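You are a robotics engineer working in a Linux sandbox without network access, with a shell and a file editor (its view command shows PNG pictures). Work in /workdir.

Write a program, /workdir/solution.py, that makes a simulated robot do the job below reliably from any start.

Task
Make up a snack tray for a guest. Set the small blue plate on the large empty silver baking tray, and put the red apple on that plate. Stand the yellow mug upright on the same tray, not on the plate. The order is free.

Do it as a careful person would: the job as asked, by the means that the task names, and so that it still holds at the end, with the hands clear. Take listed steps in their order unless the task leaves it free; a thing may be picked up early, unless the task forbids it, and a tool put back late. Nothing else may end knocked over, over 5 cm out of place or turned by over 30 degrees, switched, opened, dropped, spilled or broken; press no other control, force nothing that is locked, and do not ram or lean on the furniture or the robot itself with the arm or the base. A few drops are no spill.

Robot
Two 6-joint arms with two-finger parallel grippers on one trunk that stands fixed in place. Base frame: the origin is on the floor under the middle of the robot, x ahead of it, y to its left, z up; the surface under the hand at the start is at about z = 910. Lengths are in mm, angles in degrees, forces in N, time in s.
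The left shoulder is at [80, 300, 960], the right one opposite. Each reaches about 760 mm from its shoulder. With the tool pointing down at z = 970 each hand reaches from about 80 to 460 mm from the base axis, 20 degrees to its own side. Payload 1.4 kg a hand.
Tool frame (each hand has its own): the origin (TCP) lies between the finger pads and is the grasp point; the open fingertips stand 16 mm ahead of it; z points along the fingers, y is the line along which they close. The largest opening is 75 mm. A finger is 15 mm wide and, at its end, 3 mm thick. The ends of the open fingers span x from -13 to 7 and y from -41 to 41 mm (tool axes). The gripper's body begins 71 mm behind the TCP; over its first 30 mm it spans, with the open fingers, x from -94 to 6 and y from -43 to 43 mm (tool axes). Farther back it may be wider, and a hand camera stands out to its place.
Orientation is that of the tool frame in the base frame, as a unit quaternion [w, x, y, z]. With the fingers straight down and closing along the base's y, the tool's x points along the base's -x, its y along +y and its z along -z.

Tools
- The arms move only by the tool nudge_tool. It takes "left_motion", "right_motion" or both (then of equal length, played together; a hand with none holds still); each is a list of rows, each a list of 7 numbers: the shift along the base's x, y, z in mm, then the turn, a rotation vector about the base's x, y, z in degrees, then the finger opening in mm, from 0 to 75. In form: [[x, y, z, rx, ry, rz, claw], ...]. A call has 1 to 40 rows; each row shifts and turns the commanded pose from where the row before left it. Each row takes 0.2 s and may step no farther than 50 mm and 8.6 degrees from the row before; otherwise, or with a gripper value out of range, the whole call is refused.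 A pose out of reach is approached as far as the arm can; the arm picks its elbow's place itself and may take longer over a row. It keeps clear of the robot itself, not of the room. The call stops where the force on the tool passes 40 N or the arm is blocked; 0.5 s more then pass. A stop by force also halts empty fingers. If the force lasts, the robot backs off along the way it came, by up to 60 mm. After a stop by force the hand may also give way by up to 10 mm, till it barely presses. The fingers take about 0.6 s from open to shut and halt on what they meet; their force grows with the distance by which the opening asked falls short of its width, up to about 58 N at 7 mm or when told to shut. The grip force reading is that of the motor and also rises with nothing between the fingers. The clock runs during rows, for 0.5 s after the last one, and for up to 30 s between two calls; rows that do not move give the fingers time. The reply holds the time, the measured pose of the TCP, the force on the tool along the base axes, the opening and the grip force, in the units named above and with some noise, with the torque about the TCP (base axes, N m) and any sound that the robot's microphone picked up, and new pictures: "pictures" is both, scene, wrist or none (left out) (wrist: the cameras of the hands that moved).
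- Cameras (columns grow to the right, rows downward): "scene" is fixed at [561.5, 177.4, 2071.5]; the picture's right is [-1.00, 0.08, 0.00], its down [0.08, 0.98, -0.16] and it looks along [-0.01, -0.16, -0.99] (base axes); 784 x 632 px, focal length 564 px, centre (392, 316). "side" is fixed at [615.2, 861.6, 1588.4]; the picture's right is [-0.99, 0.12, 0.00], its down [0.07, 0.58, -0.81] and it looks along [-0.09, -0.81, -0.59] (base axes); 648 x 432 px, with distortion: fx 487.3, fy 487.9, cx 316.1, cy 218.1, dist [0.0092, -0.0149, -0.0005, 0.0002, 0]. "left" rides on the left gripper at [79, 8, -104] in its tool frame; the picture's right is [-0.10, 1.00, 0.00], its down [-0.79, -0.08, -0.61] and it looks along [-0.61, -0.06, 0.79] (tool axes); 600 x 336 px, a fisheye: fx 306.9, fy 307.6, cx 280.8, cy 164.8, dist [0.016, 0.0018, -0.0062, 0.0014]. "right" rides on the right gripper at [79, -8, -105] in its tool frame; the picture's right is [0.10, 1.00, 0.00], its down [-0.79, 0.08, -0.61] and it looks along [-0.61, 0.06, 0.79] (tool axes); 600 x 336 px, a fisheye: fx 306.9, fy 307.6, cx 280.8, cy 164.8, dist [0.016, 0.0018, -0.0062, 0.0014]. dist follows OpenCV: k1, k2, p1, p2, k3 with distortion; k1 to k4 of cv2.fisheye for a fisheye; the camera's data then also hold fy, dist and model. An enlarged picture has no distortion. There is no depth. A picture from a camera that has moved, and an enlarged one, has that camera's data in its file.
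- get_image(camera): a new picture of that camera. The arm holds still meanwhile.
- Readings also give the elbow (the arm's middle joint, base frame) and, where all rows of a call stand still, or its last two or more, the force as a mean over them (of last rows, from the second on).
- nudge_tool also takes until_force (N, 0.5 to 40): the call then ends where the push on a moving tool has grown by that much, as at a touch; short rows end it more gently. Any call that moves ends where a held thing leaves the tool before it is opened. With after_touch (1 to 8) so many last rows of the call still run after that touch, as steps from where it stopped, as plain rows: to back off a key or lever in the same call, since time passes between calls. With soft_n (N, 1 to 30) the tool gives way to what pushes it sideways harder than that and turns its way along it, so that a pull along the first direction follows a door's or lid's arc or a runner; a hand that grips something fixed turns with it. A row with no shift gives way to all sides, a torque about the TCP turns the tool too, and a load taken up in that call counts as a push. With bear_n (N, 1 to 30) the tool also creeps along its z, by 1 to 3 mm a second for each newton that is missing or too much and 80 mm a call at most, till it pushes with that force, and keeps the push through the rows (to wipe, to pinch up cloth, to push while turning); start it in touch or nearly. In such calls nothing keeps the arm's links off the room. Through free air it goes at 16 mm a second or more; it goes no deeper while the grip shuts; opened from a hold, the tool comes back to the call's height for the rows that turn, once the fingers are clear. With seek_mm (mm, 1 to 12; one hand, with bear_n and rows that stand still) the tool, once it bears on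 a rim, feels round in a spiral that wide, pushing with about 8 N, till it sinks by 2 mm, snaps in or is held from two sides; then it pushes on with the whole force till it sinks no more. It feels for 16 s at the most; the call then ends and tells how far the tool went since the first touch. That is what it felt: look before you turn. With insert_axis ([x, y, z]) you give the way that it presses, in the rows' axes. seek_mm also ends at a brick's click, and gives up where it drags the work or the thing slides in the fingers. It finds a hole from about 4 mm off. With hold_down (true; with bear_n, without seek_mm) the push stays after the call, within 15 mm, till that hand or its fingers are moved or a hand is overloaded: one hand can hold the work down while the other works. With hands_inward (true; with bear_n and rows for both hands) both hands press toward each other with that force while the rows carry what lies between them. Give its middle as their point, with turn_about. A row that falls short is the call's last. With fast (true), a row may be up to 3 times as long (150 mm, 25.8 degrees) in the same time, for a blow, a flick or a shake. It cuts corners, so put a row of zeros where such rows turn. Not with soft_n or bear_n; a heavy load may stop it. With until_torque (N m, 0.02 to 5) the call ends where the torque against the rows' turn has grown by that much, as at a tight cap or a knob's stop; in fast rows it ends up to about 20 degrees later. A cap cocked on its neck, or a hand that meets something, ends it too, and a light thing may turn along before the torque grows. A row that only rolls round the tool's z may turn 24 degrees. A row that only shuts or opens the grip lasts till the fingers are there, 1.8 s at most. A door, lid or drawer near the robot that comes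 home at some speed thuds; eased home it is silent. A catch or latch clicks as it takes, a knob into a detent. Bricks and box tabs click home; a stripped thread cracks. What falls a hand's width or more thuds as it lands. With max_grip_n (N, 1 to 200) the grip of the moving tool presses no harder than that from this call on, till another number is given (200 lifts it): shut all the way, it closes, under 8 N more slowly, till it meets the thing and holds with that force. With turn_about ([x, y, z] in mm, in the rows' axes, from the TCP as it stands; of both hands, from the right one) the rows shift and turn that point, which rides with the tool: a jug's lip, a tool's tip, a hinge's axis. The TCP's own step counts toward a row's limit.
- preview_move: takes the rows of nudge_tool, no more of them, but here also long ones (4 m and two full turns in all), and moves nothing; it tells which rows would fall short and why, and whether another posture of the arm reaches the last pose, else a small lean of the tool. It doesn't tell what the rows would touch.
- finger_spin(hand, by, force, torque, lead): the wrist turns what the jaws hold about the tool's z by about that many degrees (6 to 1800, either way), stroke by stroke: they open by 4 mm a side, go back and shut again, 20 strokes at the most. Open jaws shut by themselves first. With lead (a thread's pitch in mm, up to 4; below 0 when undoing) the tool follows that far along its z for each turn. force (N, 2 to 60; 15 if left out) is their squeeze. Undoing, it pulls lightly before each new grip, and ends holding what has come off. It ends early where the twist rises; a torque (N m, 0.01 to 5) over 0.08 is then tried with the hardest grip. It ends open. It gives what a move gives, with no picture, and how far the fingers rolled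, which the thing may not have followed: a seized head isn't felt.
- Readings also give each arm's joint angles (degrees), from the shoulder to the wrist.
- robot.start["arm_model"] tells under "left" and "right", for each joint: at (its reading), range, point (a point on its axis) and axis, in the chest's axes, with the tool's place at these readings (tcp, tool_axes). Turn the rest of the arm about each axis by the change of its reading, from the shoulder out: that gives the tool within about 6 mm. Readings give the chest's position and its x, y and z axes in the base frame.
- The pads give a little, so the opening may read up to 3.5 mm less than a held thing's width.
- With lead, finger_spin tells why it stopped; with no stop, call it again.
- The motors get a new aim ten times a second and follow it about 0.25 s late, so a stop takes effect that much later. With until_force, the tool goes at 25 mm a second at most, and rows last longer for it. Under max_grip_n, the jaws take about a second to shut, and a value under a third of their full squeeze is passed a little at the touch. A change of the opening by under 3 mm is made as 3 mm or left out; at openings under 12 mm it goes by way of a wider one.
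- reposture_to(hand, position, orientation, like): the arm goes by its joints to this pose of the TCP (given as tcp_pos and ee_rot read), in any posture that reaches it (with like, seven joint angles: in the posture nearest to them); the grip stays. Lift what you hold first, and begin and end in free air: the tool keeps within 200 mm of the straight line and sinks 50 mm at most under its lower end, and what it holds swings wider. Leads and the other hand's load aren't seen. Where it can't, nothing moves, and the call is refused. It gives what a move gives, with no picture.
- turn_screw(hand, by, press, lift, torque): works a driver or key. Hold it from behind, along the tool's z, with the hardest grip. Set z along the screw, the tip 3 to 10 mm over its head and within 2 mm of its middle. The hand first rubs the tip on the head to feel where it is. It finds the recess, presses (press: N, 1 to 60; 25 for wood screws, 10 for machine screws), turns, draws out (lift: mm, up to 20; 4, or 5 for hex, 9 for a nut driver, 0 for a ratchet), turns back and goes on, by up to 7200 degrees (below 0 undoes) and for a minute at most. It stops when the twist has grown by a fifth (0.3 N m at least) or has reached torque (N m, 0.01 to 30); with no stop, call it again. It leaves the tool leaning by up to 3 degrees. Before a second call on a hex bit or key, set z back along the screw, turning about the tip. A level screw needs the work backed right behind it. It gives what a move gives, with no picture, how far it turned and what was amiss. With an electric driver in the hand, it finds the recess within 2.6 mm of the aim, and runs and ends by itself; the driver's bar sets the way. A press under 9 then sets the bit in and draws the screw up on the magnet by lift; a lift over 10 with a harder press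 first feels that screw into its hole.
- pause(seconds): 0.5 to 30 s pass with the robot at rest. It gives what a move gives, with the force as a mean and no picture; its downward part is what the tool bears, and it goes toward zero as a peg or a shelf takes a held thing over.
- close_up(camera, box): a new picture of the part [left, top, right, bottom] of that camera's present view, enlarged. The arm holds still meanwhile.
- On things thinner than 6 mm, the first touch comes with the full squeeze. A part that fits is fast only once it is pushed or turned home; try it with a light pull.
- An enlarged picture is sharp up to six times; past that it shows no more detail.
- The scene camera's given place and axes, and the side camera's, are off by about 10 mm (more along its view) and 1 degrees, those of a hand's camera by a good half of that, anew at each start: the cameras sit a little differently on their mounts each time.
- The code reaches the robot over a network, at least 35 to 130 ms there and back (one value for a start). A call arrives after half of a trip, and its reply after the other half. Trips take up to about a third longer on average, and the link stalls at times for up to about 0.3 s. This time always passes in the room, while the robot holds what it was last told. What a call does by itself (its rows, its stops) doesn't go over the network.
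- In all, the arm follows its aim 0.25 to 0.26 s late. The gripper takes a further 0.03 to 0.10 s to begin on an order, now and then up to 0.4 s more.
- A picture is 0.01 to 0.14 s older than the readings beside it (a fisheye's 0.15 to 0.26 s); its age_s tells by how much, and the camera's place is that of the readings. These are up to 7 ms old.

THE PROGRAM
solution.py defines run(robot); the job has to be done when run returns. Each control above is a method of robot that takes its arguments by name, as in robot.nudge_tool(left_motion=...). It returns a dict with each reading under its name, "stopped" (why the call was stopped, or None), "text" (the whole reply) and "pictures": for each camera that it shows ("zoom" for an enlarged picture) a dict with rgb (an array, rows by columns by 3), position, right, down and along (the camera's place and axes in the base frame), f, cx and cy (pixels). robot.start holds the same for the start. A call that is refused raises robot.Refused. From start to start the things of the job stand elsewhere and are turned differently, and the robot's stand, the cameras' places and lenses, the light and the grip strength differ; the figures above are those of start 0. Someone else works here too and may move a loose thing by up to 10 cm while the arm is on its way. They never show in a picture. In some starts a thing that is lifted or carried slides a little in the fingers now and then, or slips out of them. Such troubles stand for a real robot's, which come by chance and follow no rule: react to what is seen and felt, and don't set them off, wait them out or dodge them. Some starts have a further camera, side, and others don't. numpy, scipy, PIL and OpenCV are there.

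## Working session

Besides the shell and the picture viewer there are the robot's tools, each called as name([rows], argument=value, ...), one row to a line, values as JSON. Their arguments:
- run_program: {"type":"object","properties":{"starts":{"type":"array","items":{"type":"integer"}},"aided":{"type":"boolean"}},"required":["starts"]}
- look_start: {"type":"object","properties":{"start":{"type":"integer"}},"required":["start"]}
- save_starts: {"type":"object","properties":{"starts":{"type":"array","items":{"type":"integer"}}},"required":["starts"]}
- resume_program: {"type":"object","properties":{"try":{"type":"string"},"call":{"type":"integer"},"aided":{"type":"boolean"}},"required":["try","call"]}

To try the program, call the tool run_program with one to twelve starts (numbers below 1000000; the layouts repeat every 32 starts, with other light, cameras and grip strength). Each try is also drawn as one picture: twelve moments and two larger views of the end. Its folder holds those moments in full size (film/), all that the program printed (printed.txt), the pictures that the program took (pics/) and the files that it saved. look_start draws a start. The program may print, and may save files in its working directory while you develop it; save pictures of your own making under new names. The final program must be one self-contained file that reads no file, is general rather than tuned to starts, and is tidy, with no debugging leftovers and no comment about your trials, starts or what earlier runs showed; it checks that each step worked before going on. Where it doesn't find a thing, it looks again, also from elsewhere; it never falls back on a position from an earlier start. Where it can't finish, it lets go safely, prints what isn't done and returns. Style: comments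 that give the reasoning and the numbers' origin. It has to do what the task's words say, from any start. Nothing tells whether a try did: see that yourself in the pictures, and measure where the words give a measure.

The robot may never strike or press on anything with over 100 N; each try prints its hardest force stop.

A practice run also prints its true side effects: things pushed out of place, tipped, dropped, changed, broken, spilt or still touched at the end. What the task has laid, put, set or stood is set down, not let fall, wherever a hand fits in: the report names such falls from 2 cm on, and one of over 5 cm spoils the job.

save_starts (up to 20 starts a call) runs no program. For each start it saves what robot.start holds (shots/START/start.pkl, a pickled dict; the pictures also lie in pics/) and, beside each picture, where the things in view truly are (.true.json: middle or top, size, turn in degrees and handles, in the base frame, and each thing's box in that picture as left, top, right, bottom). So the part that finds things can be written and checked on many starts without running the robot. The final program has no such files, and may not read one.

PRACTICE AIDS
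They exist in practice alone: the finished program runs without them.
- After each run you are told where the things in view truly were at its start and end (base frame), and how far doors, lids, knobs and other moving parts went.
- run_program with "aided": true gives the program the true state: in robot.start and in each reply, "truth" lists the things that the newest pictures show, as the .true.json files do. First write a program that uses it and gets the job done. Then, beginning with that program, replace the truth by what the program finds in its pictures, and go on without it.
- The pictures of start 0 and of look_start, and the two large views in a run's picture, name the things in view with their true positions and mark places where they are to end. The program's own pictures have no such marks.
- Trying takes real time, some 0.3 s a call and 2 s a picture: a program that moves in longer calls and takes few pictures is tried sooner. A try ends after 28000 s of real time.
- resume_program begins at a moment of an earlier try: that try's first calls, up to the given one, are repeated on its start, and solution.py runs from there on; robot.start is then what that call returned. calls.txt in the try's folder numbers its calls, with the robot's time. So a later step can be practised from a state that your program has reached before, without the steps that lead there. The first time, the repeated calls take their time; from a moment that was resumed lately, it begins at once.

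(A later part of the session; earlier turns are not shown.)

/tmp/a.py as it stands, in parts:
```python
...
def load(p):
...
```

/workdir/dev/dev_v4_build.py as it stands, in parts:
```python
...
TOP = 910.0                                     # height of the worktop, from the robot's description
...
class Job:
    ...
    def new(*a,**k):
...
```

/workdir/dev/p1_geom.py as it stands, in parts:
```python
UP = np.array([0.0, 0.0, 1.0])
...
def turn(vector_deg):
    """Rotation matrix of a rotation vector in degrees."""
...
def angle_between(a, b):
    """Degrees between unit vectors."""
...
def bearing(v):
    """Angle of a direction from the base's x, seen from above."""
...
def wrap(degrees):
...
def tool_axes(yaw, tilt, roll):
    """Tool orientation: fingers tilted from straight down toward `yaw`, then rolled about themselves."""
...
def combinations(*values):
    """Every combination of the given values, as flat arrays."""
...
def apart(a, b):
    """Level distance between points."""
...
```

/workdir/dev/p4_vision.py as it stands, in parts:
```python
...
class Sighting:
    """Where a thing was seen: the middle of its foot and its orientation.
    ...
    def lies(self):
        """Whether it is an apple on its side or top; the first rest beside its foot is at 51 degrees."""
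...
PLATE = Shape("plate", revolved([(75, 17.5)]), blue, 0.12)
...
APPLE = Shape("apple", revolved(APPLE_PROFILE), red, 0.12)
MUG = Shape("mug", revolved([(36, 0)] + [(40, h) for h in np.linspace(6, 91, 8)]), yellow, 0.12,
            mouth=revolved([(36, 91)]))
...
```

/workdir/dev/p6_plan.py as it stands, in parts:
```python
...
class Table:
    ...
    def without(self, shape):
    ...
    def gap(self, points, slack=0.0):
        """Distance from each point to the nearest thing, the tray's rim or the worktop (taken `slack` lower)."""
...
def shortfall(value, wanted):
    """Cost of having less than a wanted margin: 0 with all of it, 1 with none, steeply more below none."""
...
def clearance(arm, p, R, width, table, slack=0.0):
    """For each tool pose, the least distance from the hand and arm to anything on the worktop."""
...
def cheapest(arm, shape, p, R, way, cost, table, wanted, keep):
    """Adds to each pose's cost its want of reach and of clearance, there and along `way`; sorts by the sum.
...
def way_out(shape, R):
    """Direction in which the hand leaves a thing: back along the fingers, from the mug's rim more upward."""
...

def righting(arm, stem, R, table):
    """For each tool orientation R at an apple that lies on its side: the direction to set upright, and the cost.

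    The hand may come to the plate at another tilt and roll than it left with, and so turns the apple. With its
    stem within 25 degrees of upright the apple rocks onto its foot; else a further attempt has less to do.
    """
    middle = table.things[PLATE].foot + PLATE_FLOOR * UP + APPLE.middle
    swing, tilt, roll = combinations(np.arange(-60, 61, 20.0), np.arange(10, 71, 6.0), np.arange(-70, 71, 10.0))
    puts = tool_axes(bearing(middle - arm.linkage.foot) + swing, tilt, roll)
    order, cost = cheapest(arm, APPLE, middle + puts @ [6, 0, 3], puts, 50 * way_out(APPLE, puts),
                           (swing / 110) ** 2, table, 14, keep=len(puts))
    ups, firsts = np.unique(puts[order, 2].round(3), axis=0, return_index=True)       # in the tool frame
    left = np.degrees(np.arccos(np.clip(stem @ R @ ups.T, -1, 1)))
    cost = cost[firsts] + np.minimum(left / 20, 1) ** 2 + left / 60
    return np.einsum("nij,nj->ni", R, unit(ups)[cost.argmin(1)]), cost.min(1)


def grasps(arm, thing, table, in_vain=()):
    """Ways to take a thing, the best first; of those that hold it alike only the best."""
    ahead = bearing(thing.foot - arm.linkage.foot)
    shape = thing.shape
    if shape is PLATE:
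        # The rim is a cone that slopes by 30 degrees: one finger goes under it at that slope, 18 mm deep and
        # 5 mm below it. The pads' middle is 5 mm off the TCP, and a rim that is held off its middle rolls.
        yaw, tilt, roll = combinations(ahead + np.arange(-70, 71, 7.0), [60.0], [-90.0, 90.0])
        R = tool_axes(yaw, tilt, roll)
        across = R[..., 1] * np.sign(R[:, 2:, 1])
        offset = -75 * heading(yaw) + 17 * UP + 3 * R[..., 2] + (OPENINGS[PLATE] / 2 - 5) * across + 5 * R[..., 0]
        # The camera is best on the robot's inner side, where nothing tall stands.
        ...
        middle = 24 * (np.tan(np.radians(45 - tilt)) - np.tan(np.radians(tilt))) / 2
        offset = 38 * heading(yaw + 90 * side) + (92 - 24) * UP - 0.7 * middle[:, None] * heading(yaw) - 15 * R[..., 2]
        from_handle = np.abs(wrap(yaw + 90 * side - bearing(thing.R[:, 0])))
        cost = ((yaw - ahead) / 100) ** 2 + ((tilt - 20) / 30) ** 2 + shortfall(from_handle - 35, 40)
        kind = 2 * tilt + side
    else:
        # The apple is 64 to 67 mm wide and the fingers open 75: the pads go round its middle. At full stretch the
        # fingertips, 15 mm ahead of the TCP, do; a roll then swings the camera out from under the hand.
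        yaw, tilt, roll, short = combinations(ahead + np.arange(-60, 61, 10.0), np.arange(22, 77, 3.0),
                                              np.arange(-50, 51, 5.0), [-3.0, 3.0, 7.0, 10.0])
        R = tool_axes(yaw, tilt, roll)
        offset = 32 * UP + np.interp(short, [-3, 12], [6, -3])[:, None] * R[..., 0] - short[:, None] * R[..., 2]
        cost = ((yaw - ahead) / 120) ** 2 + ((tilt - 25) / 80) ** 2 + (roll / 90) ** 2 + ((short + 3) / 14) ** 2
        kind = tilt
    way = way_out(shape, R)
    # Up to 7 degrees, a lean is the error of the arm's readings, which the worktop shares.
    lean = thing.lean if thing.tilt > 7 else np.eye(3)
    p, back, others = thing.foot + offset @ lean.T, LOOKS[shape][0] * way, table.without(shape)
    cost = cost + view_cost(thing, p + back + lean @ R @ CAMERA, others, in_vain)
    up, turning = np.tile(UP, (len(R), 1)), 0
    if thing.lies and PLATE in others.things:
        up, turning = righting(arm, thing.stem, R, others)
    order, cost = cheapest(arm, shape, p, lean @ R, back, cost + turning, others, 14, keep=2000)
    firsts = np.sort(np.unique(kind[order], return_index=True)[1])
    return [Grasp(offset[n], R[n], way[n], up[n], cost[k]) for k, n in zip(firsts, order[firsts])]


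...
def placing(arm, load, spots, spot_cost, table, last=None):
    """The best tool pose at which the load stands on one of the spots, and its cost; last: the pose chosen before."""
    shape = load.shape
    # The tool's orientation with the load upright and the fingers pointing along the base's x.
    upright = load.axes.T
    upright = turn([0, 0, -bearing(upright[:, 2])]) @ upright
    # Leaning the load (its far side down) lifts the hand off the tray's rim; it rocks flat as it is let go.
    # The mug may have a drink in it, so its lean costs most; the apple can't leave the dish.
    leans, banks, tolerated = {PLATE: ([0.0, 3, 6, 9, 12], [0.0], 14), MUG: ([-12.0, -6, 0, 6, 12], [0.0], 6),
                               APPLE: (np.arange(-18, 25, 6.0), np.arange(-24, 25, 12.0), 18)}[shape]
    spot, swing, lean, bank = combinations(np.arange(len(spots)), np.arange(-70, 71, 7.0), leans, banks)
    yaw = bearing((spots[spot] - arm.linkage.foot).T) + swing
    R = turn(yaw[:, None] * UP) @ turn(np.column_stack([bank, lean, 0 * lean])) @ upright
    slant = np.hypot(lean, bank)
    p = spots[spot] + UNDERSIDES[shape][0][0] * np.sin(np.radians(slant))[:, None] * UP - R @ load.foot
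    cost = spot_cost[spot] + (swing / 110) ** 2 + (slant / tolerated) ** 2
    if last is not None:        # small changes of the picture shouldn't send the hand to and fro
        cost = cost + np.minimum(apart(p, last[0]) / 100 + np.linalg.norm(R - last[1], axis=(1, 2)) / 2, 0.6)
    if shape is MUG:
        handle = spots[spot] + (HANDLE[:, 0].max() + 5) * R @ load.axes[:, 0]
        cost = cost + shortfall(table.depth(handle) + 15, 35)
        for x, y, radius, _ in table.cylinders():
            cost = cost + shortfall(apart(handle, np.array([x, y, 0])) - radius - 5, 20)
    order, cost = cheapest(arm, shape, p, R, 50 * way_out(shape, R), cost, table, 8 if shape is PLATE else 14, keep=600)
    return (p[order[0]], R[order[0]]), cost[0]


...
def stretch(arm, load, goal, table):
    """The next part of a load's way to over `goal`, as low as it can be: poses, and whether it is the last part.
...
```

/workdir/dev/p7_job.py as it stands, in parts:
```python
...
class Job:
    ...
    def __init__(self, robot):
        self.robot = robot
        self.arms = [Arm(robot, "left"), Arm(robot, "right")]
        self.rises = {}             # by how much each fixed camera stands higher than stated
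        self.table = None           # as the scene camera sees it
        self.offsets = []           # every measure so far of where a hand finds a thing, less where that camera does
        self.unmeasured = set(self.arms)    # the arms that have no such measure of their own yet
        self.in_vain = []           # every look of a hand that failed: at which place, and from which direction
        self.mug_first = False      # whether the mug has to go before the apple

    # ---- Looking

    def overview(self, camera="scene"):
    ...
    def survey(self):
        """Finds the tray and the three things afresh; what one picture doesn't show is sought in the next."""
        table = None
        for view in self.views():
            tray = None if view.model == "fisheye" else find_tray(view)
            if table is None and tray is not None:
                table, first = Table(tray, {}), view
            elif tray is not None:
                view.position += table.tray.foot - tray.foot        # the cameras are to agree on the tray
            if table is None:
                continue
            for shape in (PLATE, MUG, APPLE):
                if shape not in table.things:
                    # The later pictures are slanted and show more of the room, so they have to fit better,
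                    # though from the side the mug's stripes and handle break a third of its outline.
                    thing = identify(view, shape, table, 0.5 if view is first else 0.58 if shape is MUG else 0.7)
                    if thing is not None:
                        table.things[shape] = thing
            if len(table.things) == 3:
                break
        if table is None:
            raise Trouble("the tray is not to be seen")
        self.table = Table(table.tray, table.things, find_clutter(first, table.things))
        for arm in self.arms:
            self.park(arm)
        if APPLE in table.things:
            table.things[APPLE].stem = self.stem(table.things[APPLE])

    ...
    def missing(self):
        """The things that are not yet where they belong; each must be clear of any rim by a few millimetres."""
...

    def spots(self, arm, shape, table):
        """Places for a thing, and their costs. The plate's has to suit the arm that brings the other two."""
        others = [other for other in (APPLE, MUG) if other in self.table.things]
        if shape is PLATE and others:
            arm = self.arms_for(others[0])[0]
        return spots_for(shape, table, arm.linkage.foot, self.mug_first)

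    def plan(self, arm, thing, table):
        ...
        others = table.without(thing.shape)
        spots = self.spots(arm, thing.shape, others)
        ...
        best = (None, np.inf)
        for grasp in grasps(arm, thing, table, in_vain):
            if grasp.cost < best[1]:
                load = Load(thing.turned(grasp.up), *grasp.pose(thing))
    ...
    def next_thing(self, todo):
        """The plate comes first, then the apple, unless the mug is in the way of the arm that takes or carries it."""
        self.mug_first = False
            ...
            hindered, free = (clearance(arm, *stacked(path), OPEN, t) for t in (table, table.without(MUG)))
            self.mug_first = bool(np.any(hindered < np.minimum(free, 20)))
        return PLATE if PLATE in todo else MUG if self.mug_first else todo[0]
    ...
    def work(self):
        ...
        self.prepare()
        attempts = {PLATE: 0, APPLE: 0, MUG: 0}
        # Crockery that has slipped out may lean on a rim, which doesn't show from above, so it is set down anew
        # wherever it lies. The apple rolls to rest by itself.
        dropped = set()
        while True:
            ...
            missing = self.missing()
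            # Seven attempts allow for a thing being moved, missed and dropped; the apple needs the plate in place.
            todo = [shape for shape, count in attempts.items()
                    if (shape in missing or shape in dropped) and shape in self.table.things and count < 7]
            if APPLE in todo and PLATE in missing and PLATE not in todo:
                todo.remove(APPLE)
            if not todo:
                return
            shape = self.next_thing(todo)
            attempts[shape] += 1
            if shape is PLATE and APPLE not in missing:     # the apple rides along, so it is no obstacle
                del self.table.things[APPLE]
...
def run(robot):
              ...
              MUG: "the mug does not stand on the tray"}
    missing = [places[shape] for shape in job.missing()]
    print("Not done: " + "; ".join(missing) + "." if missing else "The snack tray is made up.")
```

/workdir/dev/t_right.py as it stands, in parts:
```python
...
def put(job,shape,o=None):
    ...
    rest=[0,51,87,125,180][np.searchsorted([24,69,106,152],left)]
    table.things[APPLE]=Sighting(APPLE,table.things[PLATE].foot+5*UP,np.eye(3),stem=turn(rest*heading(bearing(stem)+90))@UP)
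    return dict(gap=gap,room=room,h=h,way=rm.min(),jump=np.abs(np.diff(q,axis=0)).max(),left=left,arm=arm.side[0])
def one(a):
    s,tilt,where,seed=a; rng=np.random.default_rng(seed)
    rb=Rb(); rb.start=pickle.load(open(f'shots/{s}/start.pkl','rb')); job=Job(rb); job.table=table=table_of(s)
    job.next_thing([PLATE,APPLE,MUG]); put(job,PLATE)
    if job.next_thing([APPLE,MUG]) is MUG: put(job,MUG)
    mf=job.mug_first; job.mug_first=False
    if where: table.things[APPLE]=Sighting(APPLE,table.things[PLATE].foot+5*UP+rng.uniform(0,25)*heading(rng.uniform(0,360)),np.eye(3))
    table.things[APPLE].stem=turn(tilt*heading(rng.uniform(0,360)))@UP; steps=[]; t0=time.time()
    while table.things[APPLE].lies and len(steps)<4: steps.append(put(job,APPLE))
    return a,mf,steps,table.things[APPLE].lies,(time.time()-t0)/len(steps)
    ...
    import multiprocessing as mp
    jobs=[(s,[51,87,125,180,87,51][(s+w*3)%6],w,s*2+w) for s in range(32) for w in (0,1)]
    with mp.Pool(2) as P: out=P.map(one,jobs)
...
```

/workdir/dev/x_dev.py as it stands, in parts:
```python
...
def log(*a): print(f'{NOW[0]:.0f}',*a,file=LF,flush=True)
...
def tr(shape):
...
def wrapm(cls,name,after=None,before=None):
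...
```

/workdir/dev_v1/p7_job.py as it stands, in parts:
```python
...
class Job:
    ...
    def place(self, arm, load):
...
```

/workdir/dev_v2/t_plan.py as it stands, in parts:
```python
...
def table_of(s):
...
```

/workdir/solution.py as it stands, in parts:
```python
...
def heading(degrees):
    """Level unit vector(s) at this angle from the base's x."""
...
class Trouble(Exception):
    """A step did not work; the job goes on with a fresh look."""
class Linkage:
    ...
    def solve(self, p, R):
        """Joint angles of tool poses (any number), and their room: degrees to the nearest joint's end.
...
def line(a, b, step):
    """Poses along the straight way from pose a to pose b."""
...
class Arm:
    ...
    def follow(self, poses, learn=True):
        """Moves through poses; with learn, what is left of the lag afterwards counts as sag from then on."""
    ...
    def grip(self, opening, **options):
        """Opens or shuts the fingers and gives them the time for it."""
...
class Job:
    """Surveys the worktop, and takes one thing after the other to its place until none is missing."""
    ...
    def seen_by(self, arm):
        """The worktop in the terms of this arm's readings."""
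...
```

```bash
cd /workdir && python3 - <<'EOF'
def sub(path,old,new):
    s=open(path).read(); assert s.count(old)==1,(path,old,s.count(old)); open(path,'w').write(s.replace(old,new))
P='dev/p6_plan.py'; J='dev/p7_job.py'
s=open(P).read(); a=s.index('def righting('); b=s.index('    ahead = bearing(thing.foot - arm.linkage.foot)\n')
open(P,'w').write(s[:a]+'''def righting(arm, stem, R, berth, table):
    """For each tool orientation R at a lying apple: the direction in it to set upright at `berth`, and the cost.

    The hand comes down at another tilt than it lifted with, and so turns the apple by up to 100 degrees. With its
    stem within 25 degrees of upright the apple rocks onto its foot; else the next attempt has less to do.
    """
    swing, tilt = combinations(np.arange(-70, 71, 14.0), np.arange(-48, 55, 6.0))
    puts = tool_axes(bearing(berth - arm.linkage.foot) + swing, tilt, 0 * tilt)
    order, cost = cheapest(arm, APPLE, berth + 32 * UP + 4 * puts[..., 0], puts, 50 * way_out(APPLE, puts),
                           (swing / 110) ** 2, table, 14, keep=len(puts))
    firsts = np.unique(tilt[order], return_index=True)[1]
    ups = puts[order[firsts], 2]        # the upright in the tool frame, for each tilt
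    left = angle_between((stem @ R)[:, None], ups)
    cost = cost[firsts] + np.minimum(left / 20, 1) ** 2 + left / 30
    return np.einsum("nij,nj->ni", R, ups[cost.argmin(1)]), cost.min(1)


def grasps(arm, thing, table, in_vain=(), berth=None):
    """Ways to take a thing, the best first; of those that hold it alike only the best.

    berth: where a lying apple is to be set down upright.
    """
'''+s[b:])
sub(P,'''        yaw, tilt, roll, short = combinations(ahead + np.arange(-60, 61, 10.0), np.arange(22, 77, 3.0),
                                              np.arange(-50, 51, 5.0), [-3.0, 3.0, 7.0, 10.0])
''','''        choices = np.arange(-60, 61, 10.0), np.arange(22, 77, 3.0), np.arange(-50, 51, 5.0), [-3.0, 3.0, 7.0, 10.0]
        if berth is not None:       # to turn it, the hand may also come from the side or be tilted backward
            choices = np.arange(-105, 106, 15.0), np.arange(-42, 73, 6.0), np.arange(-50, 51, 25.0), [0.0, 10.0]
        yaw, tilt, roll, short = combinations(ahead + choices[0], *choices[1:])
''')
sub(P,'''    up, turning = np.tile(UP, (len(R), 1)), 0
    if thing.lies and PLATE in others.things:
        up, turning = righting(arm, thing.stem, R, others)
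''','''    up, turning = (np.tile(UP, (len(R), 1)), 0) if berth is None else righting(arm, thing.stem, R, berth, others)
''')
sub(P,'''    # The tool's orientation with the load upright and the fingers pointing along the base's x.
    upright = load.axes.T
    upright = turn([0, 0, -bearing(upright[:, 2])]) @ upright
''','''    # The tool's orientation with the load upright and the hand facing along the base's x. At the plate the fingers
    # point that way; else they may be tilted either way, and close across it.
    upright = load.axes.T
    upright = turn([0, 0, -bearing(upright[:, 2]) if shape is PLATE else 90 - bearing(upright[:, 1])]) @ upright
''')
sub(J,'''        self.mug_first = False      # whether the mug has to go before the apple
''','''        self.mug_first = False      # whether the mug has to go before the apple
        self.origins = {}           # where each thing was first seen
        self.berth = None           # where the apple is to be set down first, if it has to be turned
''')
sub(J,'''                    if thing is not None:
                        table.things[shape] = thing
            if len''','''                    if thing is not None:
                        table.things[shape] = thing
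                        self.origins.setdefault(shape, thing.foot)
            if len''')
sub(J,'''    def spots(self, arm, shape, table):
        """Places for a thing, and their costs. The plate's has to suit the arm that brings the other two."""
''','''    def berth_for_apple(self):
        """A place at which to stand a lying apple up, or None if there is no need or no place.

        The plate is too far off: only up to some 450 mm from a shoulder can the hand tilt both ways. Between the
        places where the mug and the apple first stood there is sure to be worktop.
        """
        if APPLE not in self.table.things or not self.table.things[APPLE].lies or MUG not in self.origins:
            return None
        spots = np.linspace(self.origins[MUG], self.origins[APPLE], 20)
        away = np.min([apart(spots, arm.linkage.foot) for arm in self.arms], axis=0)
        room = self.table.without(APPLE).gap(spots + 10 * UP, slack=100) - APPLE.radius
        return spots[np.argmin(((away - 400) / 80) ** 2 + 2 * shortfall(room, 50))]

    def spots(self, arm, shape, table):
        """Places for a thing, and their costs. The plate's has to suit the arm that brings the other two."""
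        if shape is APPLE and self.berth is not None:
            return (self.berth + arm.offset)[None], np.zeros(1)
''')
sub(J,'''        for grasp in grasps(arm, thing, table, in_vain):
''','''        berth = spots[0][0] if thing.shape is APPLE and self.berth is not None else None
        for grasp in grasps(arm, thing, table, in_vain, berth):
''')
sub(J,'''        """The plate comes first, then the apple, unless the mug is in the way of the arm that takes or carries it."""''',
'''        """The plate comes first, then the apple, unless the mug is in the way of taking, turning or carrying it."""''')
sub(J,"self.mug_first = bool(np.any(hindered < np.minimum(free, 20)))","self.mug_first = self.berth is not None or bool(np.any(hindered < np.minimum(free, 20)))")
sub(J,'''        attempts = {PLATE: 0, APPLE: 0, MUG: 0}
        # Crockery that has slipped out may lean on a rim, which doesn't show from above, so it is set down anew
        # wherever it lies. The apple rolls to rest by itself.
''','''        # Seven attempts allow for a thing being moved, missed and dropped; turning the apple has its own six.
        attempts, turns = {PLATE: 7, APPLE: 7, MUG: 7}, 6
        # Crockery that has slipped out may lean on a rim, which doesn't show from above, so it is set down anew
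        # wherever it lies. The apple rolls to rest by itself, though not always on its foot.
''')
sub(J,'''            # Seven attempts allow for a thing being moved, missed and dropped; the apple needs the plate in place.
            todo = [shape for shape, count in attempts.items()
                    if (shape in missing or shape in dropped) and shape in self.table.things and count < 7]
            if APPLE in todo and PLATE in missing and PLATE not in todo:
                todo.remove(APPLE)
            if not todo:
                return
            shape = self.next_thing(todo)
            attempts[shape] += 1
''','''            self.berth = self.berth_for_apple() if turns > 0 else None
            amiss = {*missing, *dropped} | ({APPLE} if self.berth is not None else set())
            todo = [shape for shape in attempts if attempts[shape] and shape in amiss and shape in self.table.things]
            if APPLE in todo and PLATE in missing and PLATE not in todo:        # it needs the plate in place
                todo.remove(APPLE)
            if not todo:
                return
            shape = self.next_thing(todo)
            if shape is APPLE and self.berth is not None:
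                turns -= 1
            else:
                attempts[shape] -= 1
''')
sub(J,'''    missing = [places[shape] for shape in job.missing()]
''','''    missing = [places[shape] for shape in job.missing()]
    if job.table is not None and any(thing.lies for thing in job.table.things.values()):
        missing.append("the apple lies on its side")
''')
s=open('dev/t_right.py').read()
s=s.replace("table.things[APPLE]=Sighting(APPLE,table.things[PLATE].foot+5*UP,np.eye(3),stem","table.things[APPLE]=Sighting(APPLE,new.foot*[1,1,0]+TOP*UP,np.eye(3),stem")
s=s.replace("job.table=table=table_of(s)\n","job.table=table=table_of(s); job.origins={k:t.foot for k,t in table.things.items()}\n")
s=s.replace("    if job.next_thing([APPLE,MUG]) is MUG: put(job,MUG)\n","    job.mug_first=True; put(job,MUG)\n")
s=s.replace("len(steps)<4: steps.append(put(job,APPLE))","len(steps)<4: job.berth=job.berth_for_apple(); steps.append(put(job,APPLE))")
s=s.replace("for s in range(32) for w in (0,1)]","for s in eval(sys.argv[1]) for w in (s//2%2,)]").replace("'M'*mf,","")
open('dev/t_right.py','w').write(s)
EOF
time python3 dev/t_right.py "range(0,32,2)" all
```

```text
(0, 51, 0)  l g9 r24 h22 w19 j5 l9
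(12, 51, 0)  l g14 r14 h23 w9 j11 l39 | l g15 r30 h25 w24 j11 l21
(24, 51, 0)  l g8 r15 h21 w12 j7 l50 | l g15 r26 h25 w21 j9 l15
(2, 51, 1)  l g12 r12 h47 w4 j6 l16
(14, 51, 1)  l g11 r13 h46 w7 j5 l27 | l g14 r29 h28 w22 j6 l10
(26, 51, 1)  l g14 r17 h44 w9 j7 l46 | l g12 r26 h25 w21 j9 l14
(4, 87, 0) LIES l g14 r22 h20 w18 j7 l87 | l g14 r23 h24 w18 j10 l63 | l g14 r24 h24 w19 j12 l27 | l g14 r23 h24 w18 j10 l27
(16, 87, 0)  l g11 r9 h21 w6 j8 l95 | l g14 r26 h24 w22 j10 l51 | l g15 r26 h25 w21 j10 l15
(28, 87, 0)  l g14 r23 h22 w18 j7 l51 | l g9 r23 h22 w18 j11 l10
(10, 87, 1)  l g10 r25 h47 w17 j4 l53 | l g14 r25 h23 w21 j9 l16
(22, 87, 1)  l g10 r13 h45 w5 j4 l69 | l g14 r22 h22 w17 j5 l52 | l g9 r22 h22 w17 j10 l9
(8, 125, 0)  l g14 r15 h22 w11 j4 l100 | l g14 r22 h22 w17 j7 l52 | l g9 r22 h22 w17 j10 l9
(20, 125, 0)  l g14 r24 h22 w20 j5 l89 | l g14 r24 h22 w20 j11 l51 | l g9 r24 h22 w20 j11 l9
(6, 180, 1)  l g12 r17 h46 w10 j3 l138 | l g14 r17 h22 w12 j10 l83 | l g14 r17 h22 w12 j10 l45 | l g14 r17 h22 w12 j10 l9
(18, 180, 1)  l g8 r13 h45 w8 j4 l150 | l g14 r13 h21 w8 j12 l95 | l g14 r13 h21 w8 j12 l57 | l g9 r13 h21 w8 j12 l15
(30, 180, 1)  l g13 r17 h50 w8 j4 l132 | l g14 r17 h22 w12 j10 l83 | l g14 r17 h22 w12 j10 l45 | l g14 r17 h22 w12 j10 l9
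51 [2 4 0 0 0] last left [ 9. 10. 14. 15. 16. 21.]
87 [0 2 2 0 1] last left [ 9. 10. 15. 16. 27.]
125 [0 0 2 0 0] last left [9. 9.]
180 [0 0 0 3 0] last left [ 9.  9. 15.]
time 1.022779648502668
real	0m35.287s
user	1m5.864s
sys	0m2.643s
```

```bash
cd /workdir && python3 - <<'EOF'
def sub(path,old,new):
    s=open(path).read(); assert s.count(old)==1,(path,old,s.count(old)); open(path,'w').write(s.replace(old,new))
P='dev/p6_plan.py'
sub(P,"swing, tilt = combinations(np.arange(-70, 71, 14.0), np.arange(-48, 55, 6.0))","swing, tilt = combinations(np.arange(-84, 85, 14.0), np.arange(-48, 55, 3.0))")
sub(P,"(swing / 110) ** 2, table, 14, keep=len(puts))","(swing / 160) ** 2, table, 14, keep=len(puts))")
sub(P,"np.arange(-70, 71, 7.0), leans, banks)","np.arange(-84, 85, 7.0), leans, banks)")
EOF
time python3 dev/t_right.py "range(0,32,2)" all
```

```text
(0, 51, 0)  l g14 r19 h22 w14 j5 l12
(12, 51, 0)  l g14 r14 h23 w9 j11 l36 | l g14 r30 h24 w25 j12 l18
(24, 51, 0)  l g8 r15 h21 w12 j8 l48 | l g14 r26 h28 w20 j10 l12
(2, 51, 1)  l g12 r12 h47 w4 j6 l16
(14, 51, 1)  l g11 r13 h46 w7 j5 l27 | l g14 r29 h24 w23 j6 l12
(26, 51, 1)  l g14 r17 h43 w9 j8 l43 | l g12 r26 h28 w21 j9 l11
(4, 87, 0) LIES l g14 r22 h20 w18 j7 l84 | l g14 r23 h24 w18 j11 l60 | l g14 r24 h24 w19 j13 l25 | l g14 r23 h24 w18 j11 l24
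(16, 87, 0)  l g11 r9 h21 w6 j8 l92 | l g14 r26 h28 w21 j10 l48 | l g14 r26 h28 w21 j10 l13
(28, 87, 0)  l g14 r18 h22 w13 j8 l48 | l g14 r18 h22 w13 j10 l13
(10, 87, 1)  l g10 r20 h46 w11 j5 l50 | l g14 r25 h23 w21 j9 l16
(22, 87, 1)  l g10 r13 h46 w5 j4 l67 | l g14 r17 h22 w12 j6 l12
(8, 125, 0)  l g14 r15 h22 w10 j4 l98 | l g14 r16 h22 w11 j8 l49 | l g14 r16 h22 w11 j10 l12
(20, 125, 0)  l g14 r19 h22 w15 j6 l86 | l g14 r19 h22 w15 j10 l48 | l g14 r19 h22 w15 j10 l12
(6, 180, 1)  l g12 r17 h46 w10 j3 l138 | l g14 r17 h22 w12 j10 l83 | l g14 r17 h22 w12 j10 l45 | l g14 r17 h22 w12 j10 l9
(18, 180, 1)  l g8 r13 h45 w8 j4 l150 | l g14 r13 h21 w8 j12 l95 | l g14 r13 h21 w8 j12 l57 | l g9 r13 h21 w8 j12 l15
(30, 180, 1)  l g13 r17 h50 w8 j4 l132 | l g14 r17 h22 w12 j10 l83 | l g14 r17 h22 w12 j10 l45 | l g14 r17 h22 w12 j10 l9
51 [2 4 0 0 0] last left [11. 12. 12. 12. 16. 18.]
87 [0 3 1 0 1] last left [12. 13. 13. 16. 24.]
125 [0 0 2 0 0] last left [12. 12.]
180 [0 0 0 3 0] last left [ 9.  9. 15.]
time 0.9521906822919846
real	0m32.630s
user	1m2.602s
sys	0m1.334s
```

```bash
cd /workdir && python3 - <<'EOF'
def sub(path,old,new):
    s=open(path).read(); assert s.count(old)==1,(path,old,s.count(old)); open(path,'w').write(s.replace(old,new))
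P='dev/p6_plan.py'
sub(P,"swing, tilt = combinations(np.arange(-84, 85, 14.0), np.arange(-48, 55, 3.0))","swing, tilt = combinations(np.arange(-70, 71, 14.0), np.arange(-48, 55, 3.0))")
sub(P,"np.arange(-84, 85, 7.0), leans, banks)","np.arange(-70, 71, 7.0), leans, banks)")
sub(P,'''    # The mug may have a drink in it, so its lean costs most; the apple can't leave the dish.
''','''    # The mug may have a drink in it, so its lean costs most; the apple's costs little where it can't leave the dish.
    in_dish = PLATE in table.things and apart(spots[0], table.things[PLATE].foot) < PLATE.radius
''')
sub(P,"np.arange(-24, 25, 12.0), 18)}[shape]","np.arange(-24, 25, 12.0), 18 if in_dish else 6)}[shape]")
s=open('dev/t_right.py').read()
s=s.replace("    return dict(gap","    f=lambda p,R: f'{wrap(bearing(R[:,1])-90-bearing(p-arm.linkage.foot)):.0f}/{np.degrees(np.arctan2(-R[2,0],-R[2,2])):.0f}'\n    return dict(gap").replace("arm=arm.side[0])","arm=arm.side[0]+f(p,R)+'>'+f(p2,R2))")
open('dev/t_right.py','w').write(s)
EOF
time python3 dev/t_right.py "range(0,32,2)" all
```

```text
(0, 51, 0)  l-45/48>0/9 g14 r19 h22 w14 j5 l12
(12, 51, 0)  l15/36>0/51 g14 r14 h23 w9 j11 l36 | l0/18>0/51 g14 r30 h24 w25 j12 l18
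(24, 51, 0)  l13/58>0/51 g8 r15 h21 w12 j8 l48 | l15/12>0/51 g14 r26 h28 w20 j10 l12
(2, 51, 1)  l-30/48>0/6 g11 r8 h46 w1 j5 l22
(14, 51, 1)  l13/58>0/42 g11 r13 h46 w7 j5 l27 | l62/16>0/51 g14 r29 h24 w23 j6 l12
(26, 51, 1)  l15/42>0/51 g14 r17 h43 w9 j8 l43 | l25/11>0/51 g12 r26 h28 w21 j9 l11
(4, 87, 0) LIES l0/48>0/51 g14 r22 h20 w18 j7 l84 | l15/24>0/51 g14 r23 h24 w18 j11 l60 | l0/24>0/51 g14 r24 h24 w19 j13 l25 | l15/24>0/51 g14 r23 h24 w18 j11 l24
(16, 87, 0)  l-13/58>-0/51 g11 r9 h21 w6 j8 l92 | l0/12>0/51 g14 r26 h28 w21 j10 l48 | l0/12>0/51 g14 r26 h28 w21 j10 l13
(28, 87, 0)  l0/48>0/9 g14 r18 h22 w13 j8 l48 | l-15/48>0/9 g14 r18 h22 w13 j10 l13
(10, 87, 1)  l15/48>0/9 g10 r20 h46 w11 j5 l50 | l-15/54>0/9 g9 r20 h22 w16 j10 l8
(22, 87, 1)  l-15/42>0/9 g10 r13 h46 w5 j4 l67 | l60/48>0/9 g14 r17 h22 w12 j6 l12
(8, 125, 0)  l-15/48>0/9 g14 r15 h22 w10 j4 l98 | l-30/48>0/9 g14 r16 h22 w11 j8 l49 | l-15/48>0/9 g14 r16 h22 w11 j10 l12
(20, 125, 0)  l-15/48>0/9 g14 r19 h22 w15 j6 l86 | l0/48>0/9 g14 r19 h22 w15 j10 l48 | l0/48>0/9 g14 r19 h22 w15 j10 l12
(6, 180, 1)  l-15/48>0/6 g12 r17 h46 w10 j3 l138 | l0/48>0/6 g14 r17 h22 w12 j10 l83 | l0/48>0/6 g14 r17 h22 w12 j10 l45 | l0/48>0/6 g14 r17 h22 w12 j10 l9
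(18, 180, 1)  l-30/48>0/18 g8 r13 h45 w8 j4 l150 | l0/48>0/18 g14 r13 h21 w8 j12 l95 | l0/48>0/18 g14 r13 h21 w8 j12 l57 | l0/54>0/18 g9 r13 h21 w8 j12 l15
(30, 180, 1)  l-15/54>0/6 g13 r17 h50 w8 j4 l132 | l0/48>0/6 g14 r17 h22 w12 j10 l83 | l0/48>0/6 g14 r17 h22 w12 j10 l45 | l0/48>0/6 g14 r17 h22 w12 j10 l9
51 [2 4 0 0 0] last left [11. 12. 12. 12. 18. 22.]
87 [0 3 1 0 1] last left [ 8. 12. 13. 13. 24.]
125 [0 0 2 0 0] last left [12. 12.]
180 [0 0 0 3 0] last left [ 9.  9. 15.]
time 0.9770729467272758
real	0m32.017s
user	1m0.381s
sys	0m2.364s
```

```bash
cd /workdir && python3 - <<'EOF'
def sub(path,old,new):
    s=open(path).read(); assert s.count(old)==1,(path,old,s.count(old)); open(path,'w').write(s.replace(old,new))
P='dev/p6_plan.py'; J='dev/p7_job.py'
sub(P,'''    The hand comes down at another tilt than it lifted with, and so turns the apple by up to 100 degrees. With its
''','''    The hand comes down at another tilt than it lifted with, and so turns the apple by some 45 degrees. With its
''')
sub(P,'''    swing, tilt = combinations(np.arange(-70, 71, 14.0), np.arange(-48, 55, 3.0))
    puts = tool_axes(bearing(berth - arm.linkage.foot) + swing, tilt, 0 * tilt)
''','''    swing, tilt, roll = combinations(np.arange(-56, 57, 14.0), np.arange(0, 58, 3.0), np.arange(-30, 31, 10.0))
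    puts = tool_axes(bearing(berth - arm.linkage.foot) + swing, tilt, roll)
''')
sub(P,"(swing / 160) ** 2, table, 14, keep=len(puts))","(swing / 110) ** 2, table, 14, keep=len(puts))")
sub(P,'''    firsts = np.unique(tilt[order], return_index=True)[1]
    ups = puts[order[firsts], 2]        # the upright in the tool frame, for each tilt
''','''    firsts = np.unique((100 * tilt + roll)[order], return_index=True)[1]
    ups = puts[order[firsts], 2]        # the upright in the tool frame, for each tilt and roll at its best swing
''')
sub(P,'''        if berth is not None:       # to turn it, the hand may also come from the side or be tilted backward
            choices = np.arange(-105, 106, 15.0), np.arange(-42, 73, 6.0), np.arange(-50, 51, 25.0), [0.0, 10.0]
''','''        if berth is not None:       # to turn it, the hand may also come from the side or from straight above
            choices = np.arange(-90, 91, 15.0), np.arange(2, 75, 4.0), np.arange(-48, 49, 16.0), [0.0, 10.0]
''')
sub(P,'''    # The tool's orientation with the load upright and the hand facing along the base's x. At the plate the fingers
    # point that way; else they may be tilted either way, and close across it.
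''','''    # The tool's orientation with the load upright and the hand facing along the base's x. At the plate the fingers
    # point that way; else they may be too steep to tell, but close across it.
''')
sub(J,"only up to some 450 mm from a shoulder can the hand tilt both ways. Between the\n        places where the mug and the apple first stood there is sure to be worktop.",
"only about 400 mm from a shoulder can the hand be both steep and flat. Between\n        the places where the mug and the apple first stood there is sure to be worktop.")
EOF
time python3 dev/t_right.py "range(0,32)" | cut -c1-200
```

```text
(14, 51, 1)  l16/58>0/48 g7 r18 h45 w12 j4 l15
(15, 51, 1)  r89/21>-21/54 g11 r14 h50 w4 j9 l8
(16, 87, 0)  l-16/58>-0/51 g7 r14 h21 w11 j7 l93 | l0/10>0/51 g14 r23 h28 w18 j10 l46 | l0/10>0/51 g14 r23 h28 w18 j10 l10
(9, 180, 0)  l-29/62>21/18 g5 r4 h24 w1 j6 l127 | l30/50>14/18 g12 r11 h21 w7 j10 l95 | l30/50>14/18 g12 r11 h21 w7 j10 l55 | l15/50>21/17 g10 r12 h21 w7 j11 l18
(18, 180, 1) LIES l-30/50>0/18 g8 r13 h45 w8 j4 l148 | l0/50>0/18 g14 r13 h21 w8 j13 l93 | l0/50>0/18 g14 r13 h21 w8 j13 l55 | l0/42>0/18 g14 r13 h21 w8 j13 l27
(30, 180, 1)  l-15/54>21/5 g13 r17 h50 w8 j4 l131 | l15/50>21/5 g13 r17 h22 w12 j9 l80 | l15/50>21/5 g13 r17 h22 w12 j9 l43 | l30/50>21/5 g13 r17 h22 w12 j8 l6
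51 [6 6 0 0 0] last left [ 6.  6.  7.  7.  8.  8. 13. 13. 14. 15. 15. 17.]
87 [0 5 6 0 0] last left [ 6.  6.  9. 10. 10. 11. 12. 13. 14. 15. 23.]
125 [0 0 3 1 0] last left [ 6.  6.  9. 11.]
180 [0 0 0 4 1] last left [ 6.  6.  9. 18. 27.]
time 1.5268825199455023
real	1m25.519s
user	2m44.567s
sys	0m3.075s
```

```bash
cd /workdir && python3 - <<'EOF'
def sub(path,old,new):
    s=open(path).read(); assert s.count(old)==1,(path,old,s.count(old)); open(path,'w').write(s.replace(old,new))
sub('dev/p6_plan.py',"cost = cost[firsts] + np.minimum(left / 20, 1) ** 2 + left / 30","cost = cost[firsts] + np.interp(left, [12, 25], [0, 1.5]) + left / 30")
EOF
cat >> dev/x_dev.py <<'EOF'
wrapm(Job,'stem',lambda r,job,a: log('   stem',f'{angle_between(UP,r):.0f}/{bearing(r):.0f}',tr(APPLE)))
wrapm(Job,'berth_for_apple',lambda r,job: r is not None and log('   BERTH',r))
EOF
cat > dev/x_tumble1.py <<'EOF'

# ---- tumble test: tips the apple once, where it stood or near the plate ----
_deliver=Job.deliver
TUMBLED=[]
def deliver(job,arm,load):
    if load.shape is not APPLE or TUMBLED: return _deliver(job,arm,load)
    TUMBLED.append(1)
    rng=np.random.default_rng(int(job.robot.start['pictures']['scene']['rgb'].sum()))
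    for _ in range(rng.choice([0,0,1,4])):
        table=job.seen_by(arm).without(APPLE)
        goal=placing(arm,load,*job.spots(arm,APPLE,table),table)[0]
        path,last=stretch(arm,load,goal,table); arm.follow(path)
        if last: break
    table=job.seen_by(arm).without(APPLE)
    z=max(arm.p[2],table.floor+62)
    for _ in range(200):
        R=turn(rng.uniform(40,70)*heading(rng.uniform(0,360)))@arm.R; p=np.append(arm.p[:2],z)
        if arm.linkage.solve(p,R)[1]>3 and clearance(arm,p[None],R[None],75,table)[0]>15: break
    else: p,R=arm.pose
    arm.follow(line(arm.pose,(p,R),15)); arm.grip(75.0); raise Trouble('tumbled')
Job.deliver=deliver
EOF
cat dev/p[0-9]_*.py dev/x_dev.py dev/x_tumble1.py > solution.py && python3 -m py_compile solution.py && echo ok
```

```text
ok
```

run_program(starts=[12,23,46,4,9,18], aided=true)

```text
start 12: the program ran to its end; ended at 387 s after 227 calls; force stops 0; side effects: keeper tipped; keeper on the floor; picture: runs/040_start12/film.png
truly, at the start (base frame, mm): small plate middle [529.0, -363.0, 934.0], turned 81.0 degrees; baking tray middle [629.0, 81.0, 919.0], turned 9.0 degrees; eating apple middle [617.0, 411.0, 940.0], turned 145.0 degrees; mug middle [472.0, 463.0, 956.0], turned 133.0 degrees; granite worktop saver middle [530.0, -350.0, 917.0], turned -178.0 degrees; teapot lid middle [578.0, -745.0, 1037.0], turned -180.0 degrees; lettuce heart middle [728.0, 420.0, 933.0], turned -180.0 degrees
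truly, at the end (base frame, mm): small plate middle [650.0, 110.0, 924.0], turned 110.0 degrees; baking tray middle [629.0, 81.0, 919.0], turned 9.0 degrees; eating apple middle [101.0, 404.0, 30.0], turned -45.0 degrees; mug middle [512.0, 73.0, 960.0], turned 81.0 degrees; granite worktop saver middle [530.0, -350.0, 917.0], turned -178.0 degrees
Looking again: tumbled
Looking again: the left arm stopped: stopped in row 1 (left hand): the held thing left the tool; the commanded pose is now the measured one
Looking again: the apple is not seen where it was
Looking again: the apple is not seen where it was
Looking again: the apple is not seen where it was
Looking again: the apple is not seen where it was
Looking again: the apple is not seen where it was
Looking again: the apple is not seen where it was
Not done: the apple is not on the plate.

start 23: the program ran to its end; ended at 296 s after 200 calls; force stops 0; side effects: none; picture: runs/040_start23/film.png
truly, at the start (base frame, mm): small plate middle [499.0, -369.0, 934.0], turned 81.0 degrees; baking tray middle [534.0, 77.0, 919.0], turned -176.0 degrees; eating apple middle [613.0, 400.0, 940.0], turned -151.0 degrees; mug middle [484.0, 379.0, 956.0], turned 53.0 degrees; granite worktop saver middle [580.0, -300.0, 917.0], turned -178.0 degrees; crockery cupboard left door middle [394.0, 362.0, 498.0], turned to 0.0 degrees (shut 0.0, open 100.0); teapot lid middle [628.0, -695.0, 1037.0], turned -180.0 degrees; teapot middle [622.0, -698.0, 969.0], turned -152.0 degrees
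truly, at the end (base frame, mm): small plate middle [583.0, 103.0, 924.0], turned 107.0 degrees; baking tray middle [534.0, 77.0, 919.0], turned -176.0 degrees; eating apple middle [588.0, 114.0, 949.0], turned -106.0 degrees; mug middle [457.0, 63.0, 960.0], turned -6.0 degrees; granite worktop saver middle [580.0, -300.0, 917.0], turned -178.0 degrees
truly, parts that move: crockery cupboard left door turns from 0 (shut) to 100 (open) degrees: 0 at the start, 0 to 0 on the way, 0 at the end
Looking again: the mug is not seen where it was
Looking again: tumbled
The snack tray is made up.

start 46: the program ran to its end; ended at 479 s after 285 calls; force stops 0; side effects: none; picture: runs/040_start46/film.png
truly, at the start (base frame, mm): small plate middle [535.0, -430.0, 934.0], turned -37.0 degrees; baking tray middle [681.0, 1.0, 919.0], turned -170.0 degrees; eating apple middle [627.0, 387.0, 940.0], turned -26.0 degrees; mug middle [542.0, 274.0, 956.0], turned -173.0 degrees; granite worktop saver middle [580.0, -400.0, 917.0], turned -178.0 degrees; crockery cupboard left door middle [394.0, 262.0, 498.0], turned to 0.0 degrees (shut 0.0, open 100.0); sink cupboard left door middle [132.0, -612.0, 498.0], turned to 0.0 degrees (shut 0.0, open 84.0)
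truly, at the end (base frame, mm): small plate middle [700.0, 35.0, 924.0], turned -33.0 degrees; baking tray middle [681.0, 1.0, 919.0], turned -170.0 degrees; eating apple middle [696.0, 32.0, 949.0], turned -20.0 degrees; mug middle [555.0, 19.0, 960.0], turned 146.0 degrees; granite worktop saver middle [580.0, -400.0, 917.0], turned -178.0 degrees
truly, parts that move: crockery cupboard left door turns from 0 (shut) to 100 (open) degrees: 0 at the start, 0 to 0 on the way, 0 at the end; sink cupboard left door turns from 0 (shut) to 84 (open) degrees: 0 at the start, 0 to 0 on the way, 0 at the end
Looking again: the plate is not seen where it was
Looking again: tumbled
Looking again: the apple is not seen where it was
Looking again: the apple is not seen where it was
The snack tray is made up.

start 4: the program ran to its end; ended at 223 s after 143 calls; force stops 0; side effects: none; picture: runs/040_start4/film.png
truly, at the start (base frame, mm): small plate middle [580.0, -427.0, 934.0], turned -141.0 degrees; baking tray middle [565.0, 60.0, 919.0], turned -1.0 degrees; eating apple middle [668.0, 354.0, 940.0], turned 100.0 degrees; mug middle [554.0, 283.0, 956.0], turned 85.0 degrees; granite worktop saver middle [580.0, -400.0, 917.0], turned -178.0 degrees; wrapped biscuit middle [663.0, -268.0, 937.0], turned -160.0 degrees; wrapped biscuit middle [665.0, -265.0, 928.0], turned -120.0 degrees; crockery cupboard left door middle [394.0, 262.0, 498.0], turned to 0.0 degrees (shut 0.0, open 100.0); crockery cupboard right door middle [394.0, -254.0, 498.0], turned to 0.0 degrees (shut 0.0, open 88.0)
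truly, at the end (base frame, mm): small plate middle [601.0, 89.0, 924.0], turned -77.0 degrees; baking tray middle [565.0, 60.0, 919.0], turned -1.0 degrees; eating apple middle [602.0, 71.0, 949.0], turned 59.0 degrees; mug middle [461.0, 49.0, 960.0], turned 61.0 degrees; granite worktop saver middle [580.0, -400.0, 917.0], turned -178.0 degrees
truly, parts that move: crockery cupboard left door turns from 0 (shut) to 100 (open) degrees: 0 at the start, 0 to 0 on the way, 0 at the end; crockery cupboard right door turns from 0 (shut) to 88 (open) degrees: 0 at the start, 0 to 0 on the way, 0 at the end
Looking again: the mug is not seen where it was
Looking again: tumbled
The snack tray is made up.

start 9: the program ran to its end; ended at 357 s after 251 calls; force stops 0; side effects: none; picture: runs/040_start9/film.png
truly, at the start (base frame, mm): small plate middle [508.0, -397.0, 934.0], turned 128.0 degrees; baking tray middle [525.0, 95.0, 919.0], turned 85.0 degrees; eating apple middle [783.0, 256.0, 940.0], turned 80.0 degrees; mug middle [553.0, 442.0, 956.0], turned 21.0 degrees; granite worktop saver middle [580.0, -350.0, 917.0], turned -178.0 degrees; crockery cupboard left door middle [394.0, 312.0, 498.0], turned to 0.0 degrees (shut 0.0, open 100.0); sink cupboard left door middle [132.0, -562.0, 498.0], turned to 0.0 degrees (shut 0.0, open 84.0)
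truly, at the end (base frame, mm): small plate middle [556.0, 177.0, 924.0], turned -172.0 degrees; baking tray middle [525.0, 95.0, 919.0], turned 85.0 degrees; eating apple middle [558.0, 186.0, 949.0], turned 124.0 degrees; mug middle [486.0, 50.0, 960.0], turned -36.0 degrees; granite worktop saver middle [580.0, -350.0, 917.0], turned -178.0 degrees
truly, parts that move: crockery cupboard left door turns from 0 (shut) to 100 (open) degrees: 0 at the start, 0 to 0 on the way, 0 at the end; sink cupboard left door turns from 0 (shut) to 84 (open) degrees: 0 at the start, 0 to 0 on the way, 0 at the end
Looking again: tumbled
The snack tray is made up.

start 18: the program ran to its end; ended at 339 s after 230 calls; force stops 0; side effects: none; picture: runs/040_start18/film.png
truly, at the start (base frame, mm): small plate middle [581.0, -424.0, 934.0], turned 100.0 degrees; baking tray middle [561.0, 30.0, 919.0], turned -178.0 degrees; eating apple middle [667.0, 324.0, 940.0], turned 79.0 degrees; mug middle [530.0, 364.0, 956.0], turned 161.0 degrees; granite worktop saver middle [580.0, -400.0, 917.0], turned -178.0 degrees; wrapped biscuit middle [663.0, -268.0, 937.0], turned -160.0 degrees; wrapped biscuit middle [665.0, -265.0, 928.0], turned -120.0 degrees; crockery cupboard left door middle [394.0, 262.0, 498.0], turned to 0.0 degrees (shut 0.0, open 100.0); crockery cupboard right door middle [394.0, -254.0, 498.0], turned to 0.0 degrees (shut 0.0, open 88.0)
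truly, at the end (base frame, mm): small plate middle [592.0, 54.0, 924.0], turned 125.0 degrees; baking tray middle [561.0, 30.0, 919.0], turned -178.0 degrees; eating apple middle [602.0, 58.0, 949.0], turned 87.0 degrees; mug middle [449.0, 23.0, 960.0], turned 117.0 degrees; granite worktop saver middle [580.0, -400.0, 917.0], turned -178.0 degrees
truly, parts that move: crockery cupboard left door turns from 0 (shut) to 100 (open) degrees: 0 at the start, 0 to 0 on the way, 0 at the end; crockery cupboard right door turns from 0 (shut) to 88 (open) degrees: 0 at the start, 0 to 0 on the way, 0 at the end
Looking again: the right arm stopped: stopped in row 8 (right hand): the held thing left the tool; the commanded pose is now the measured one
Looking again: tumbled
The snack tray is made up.
```

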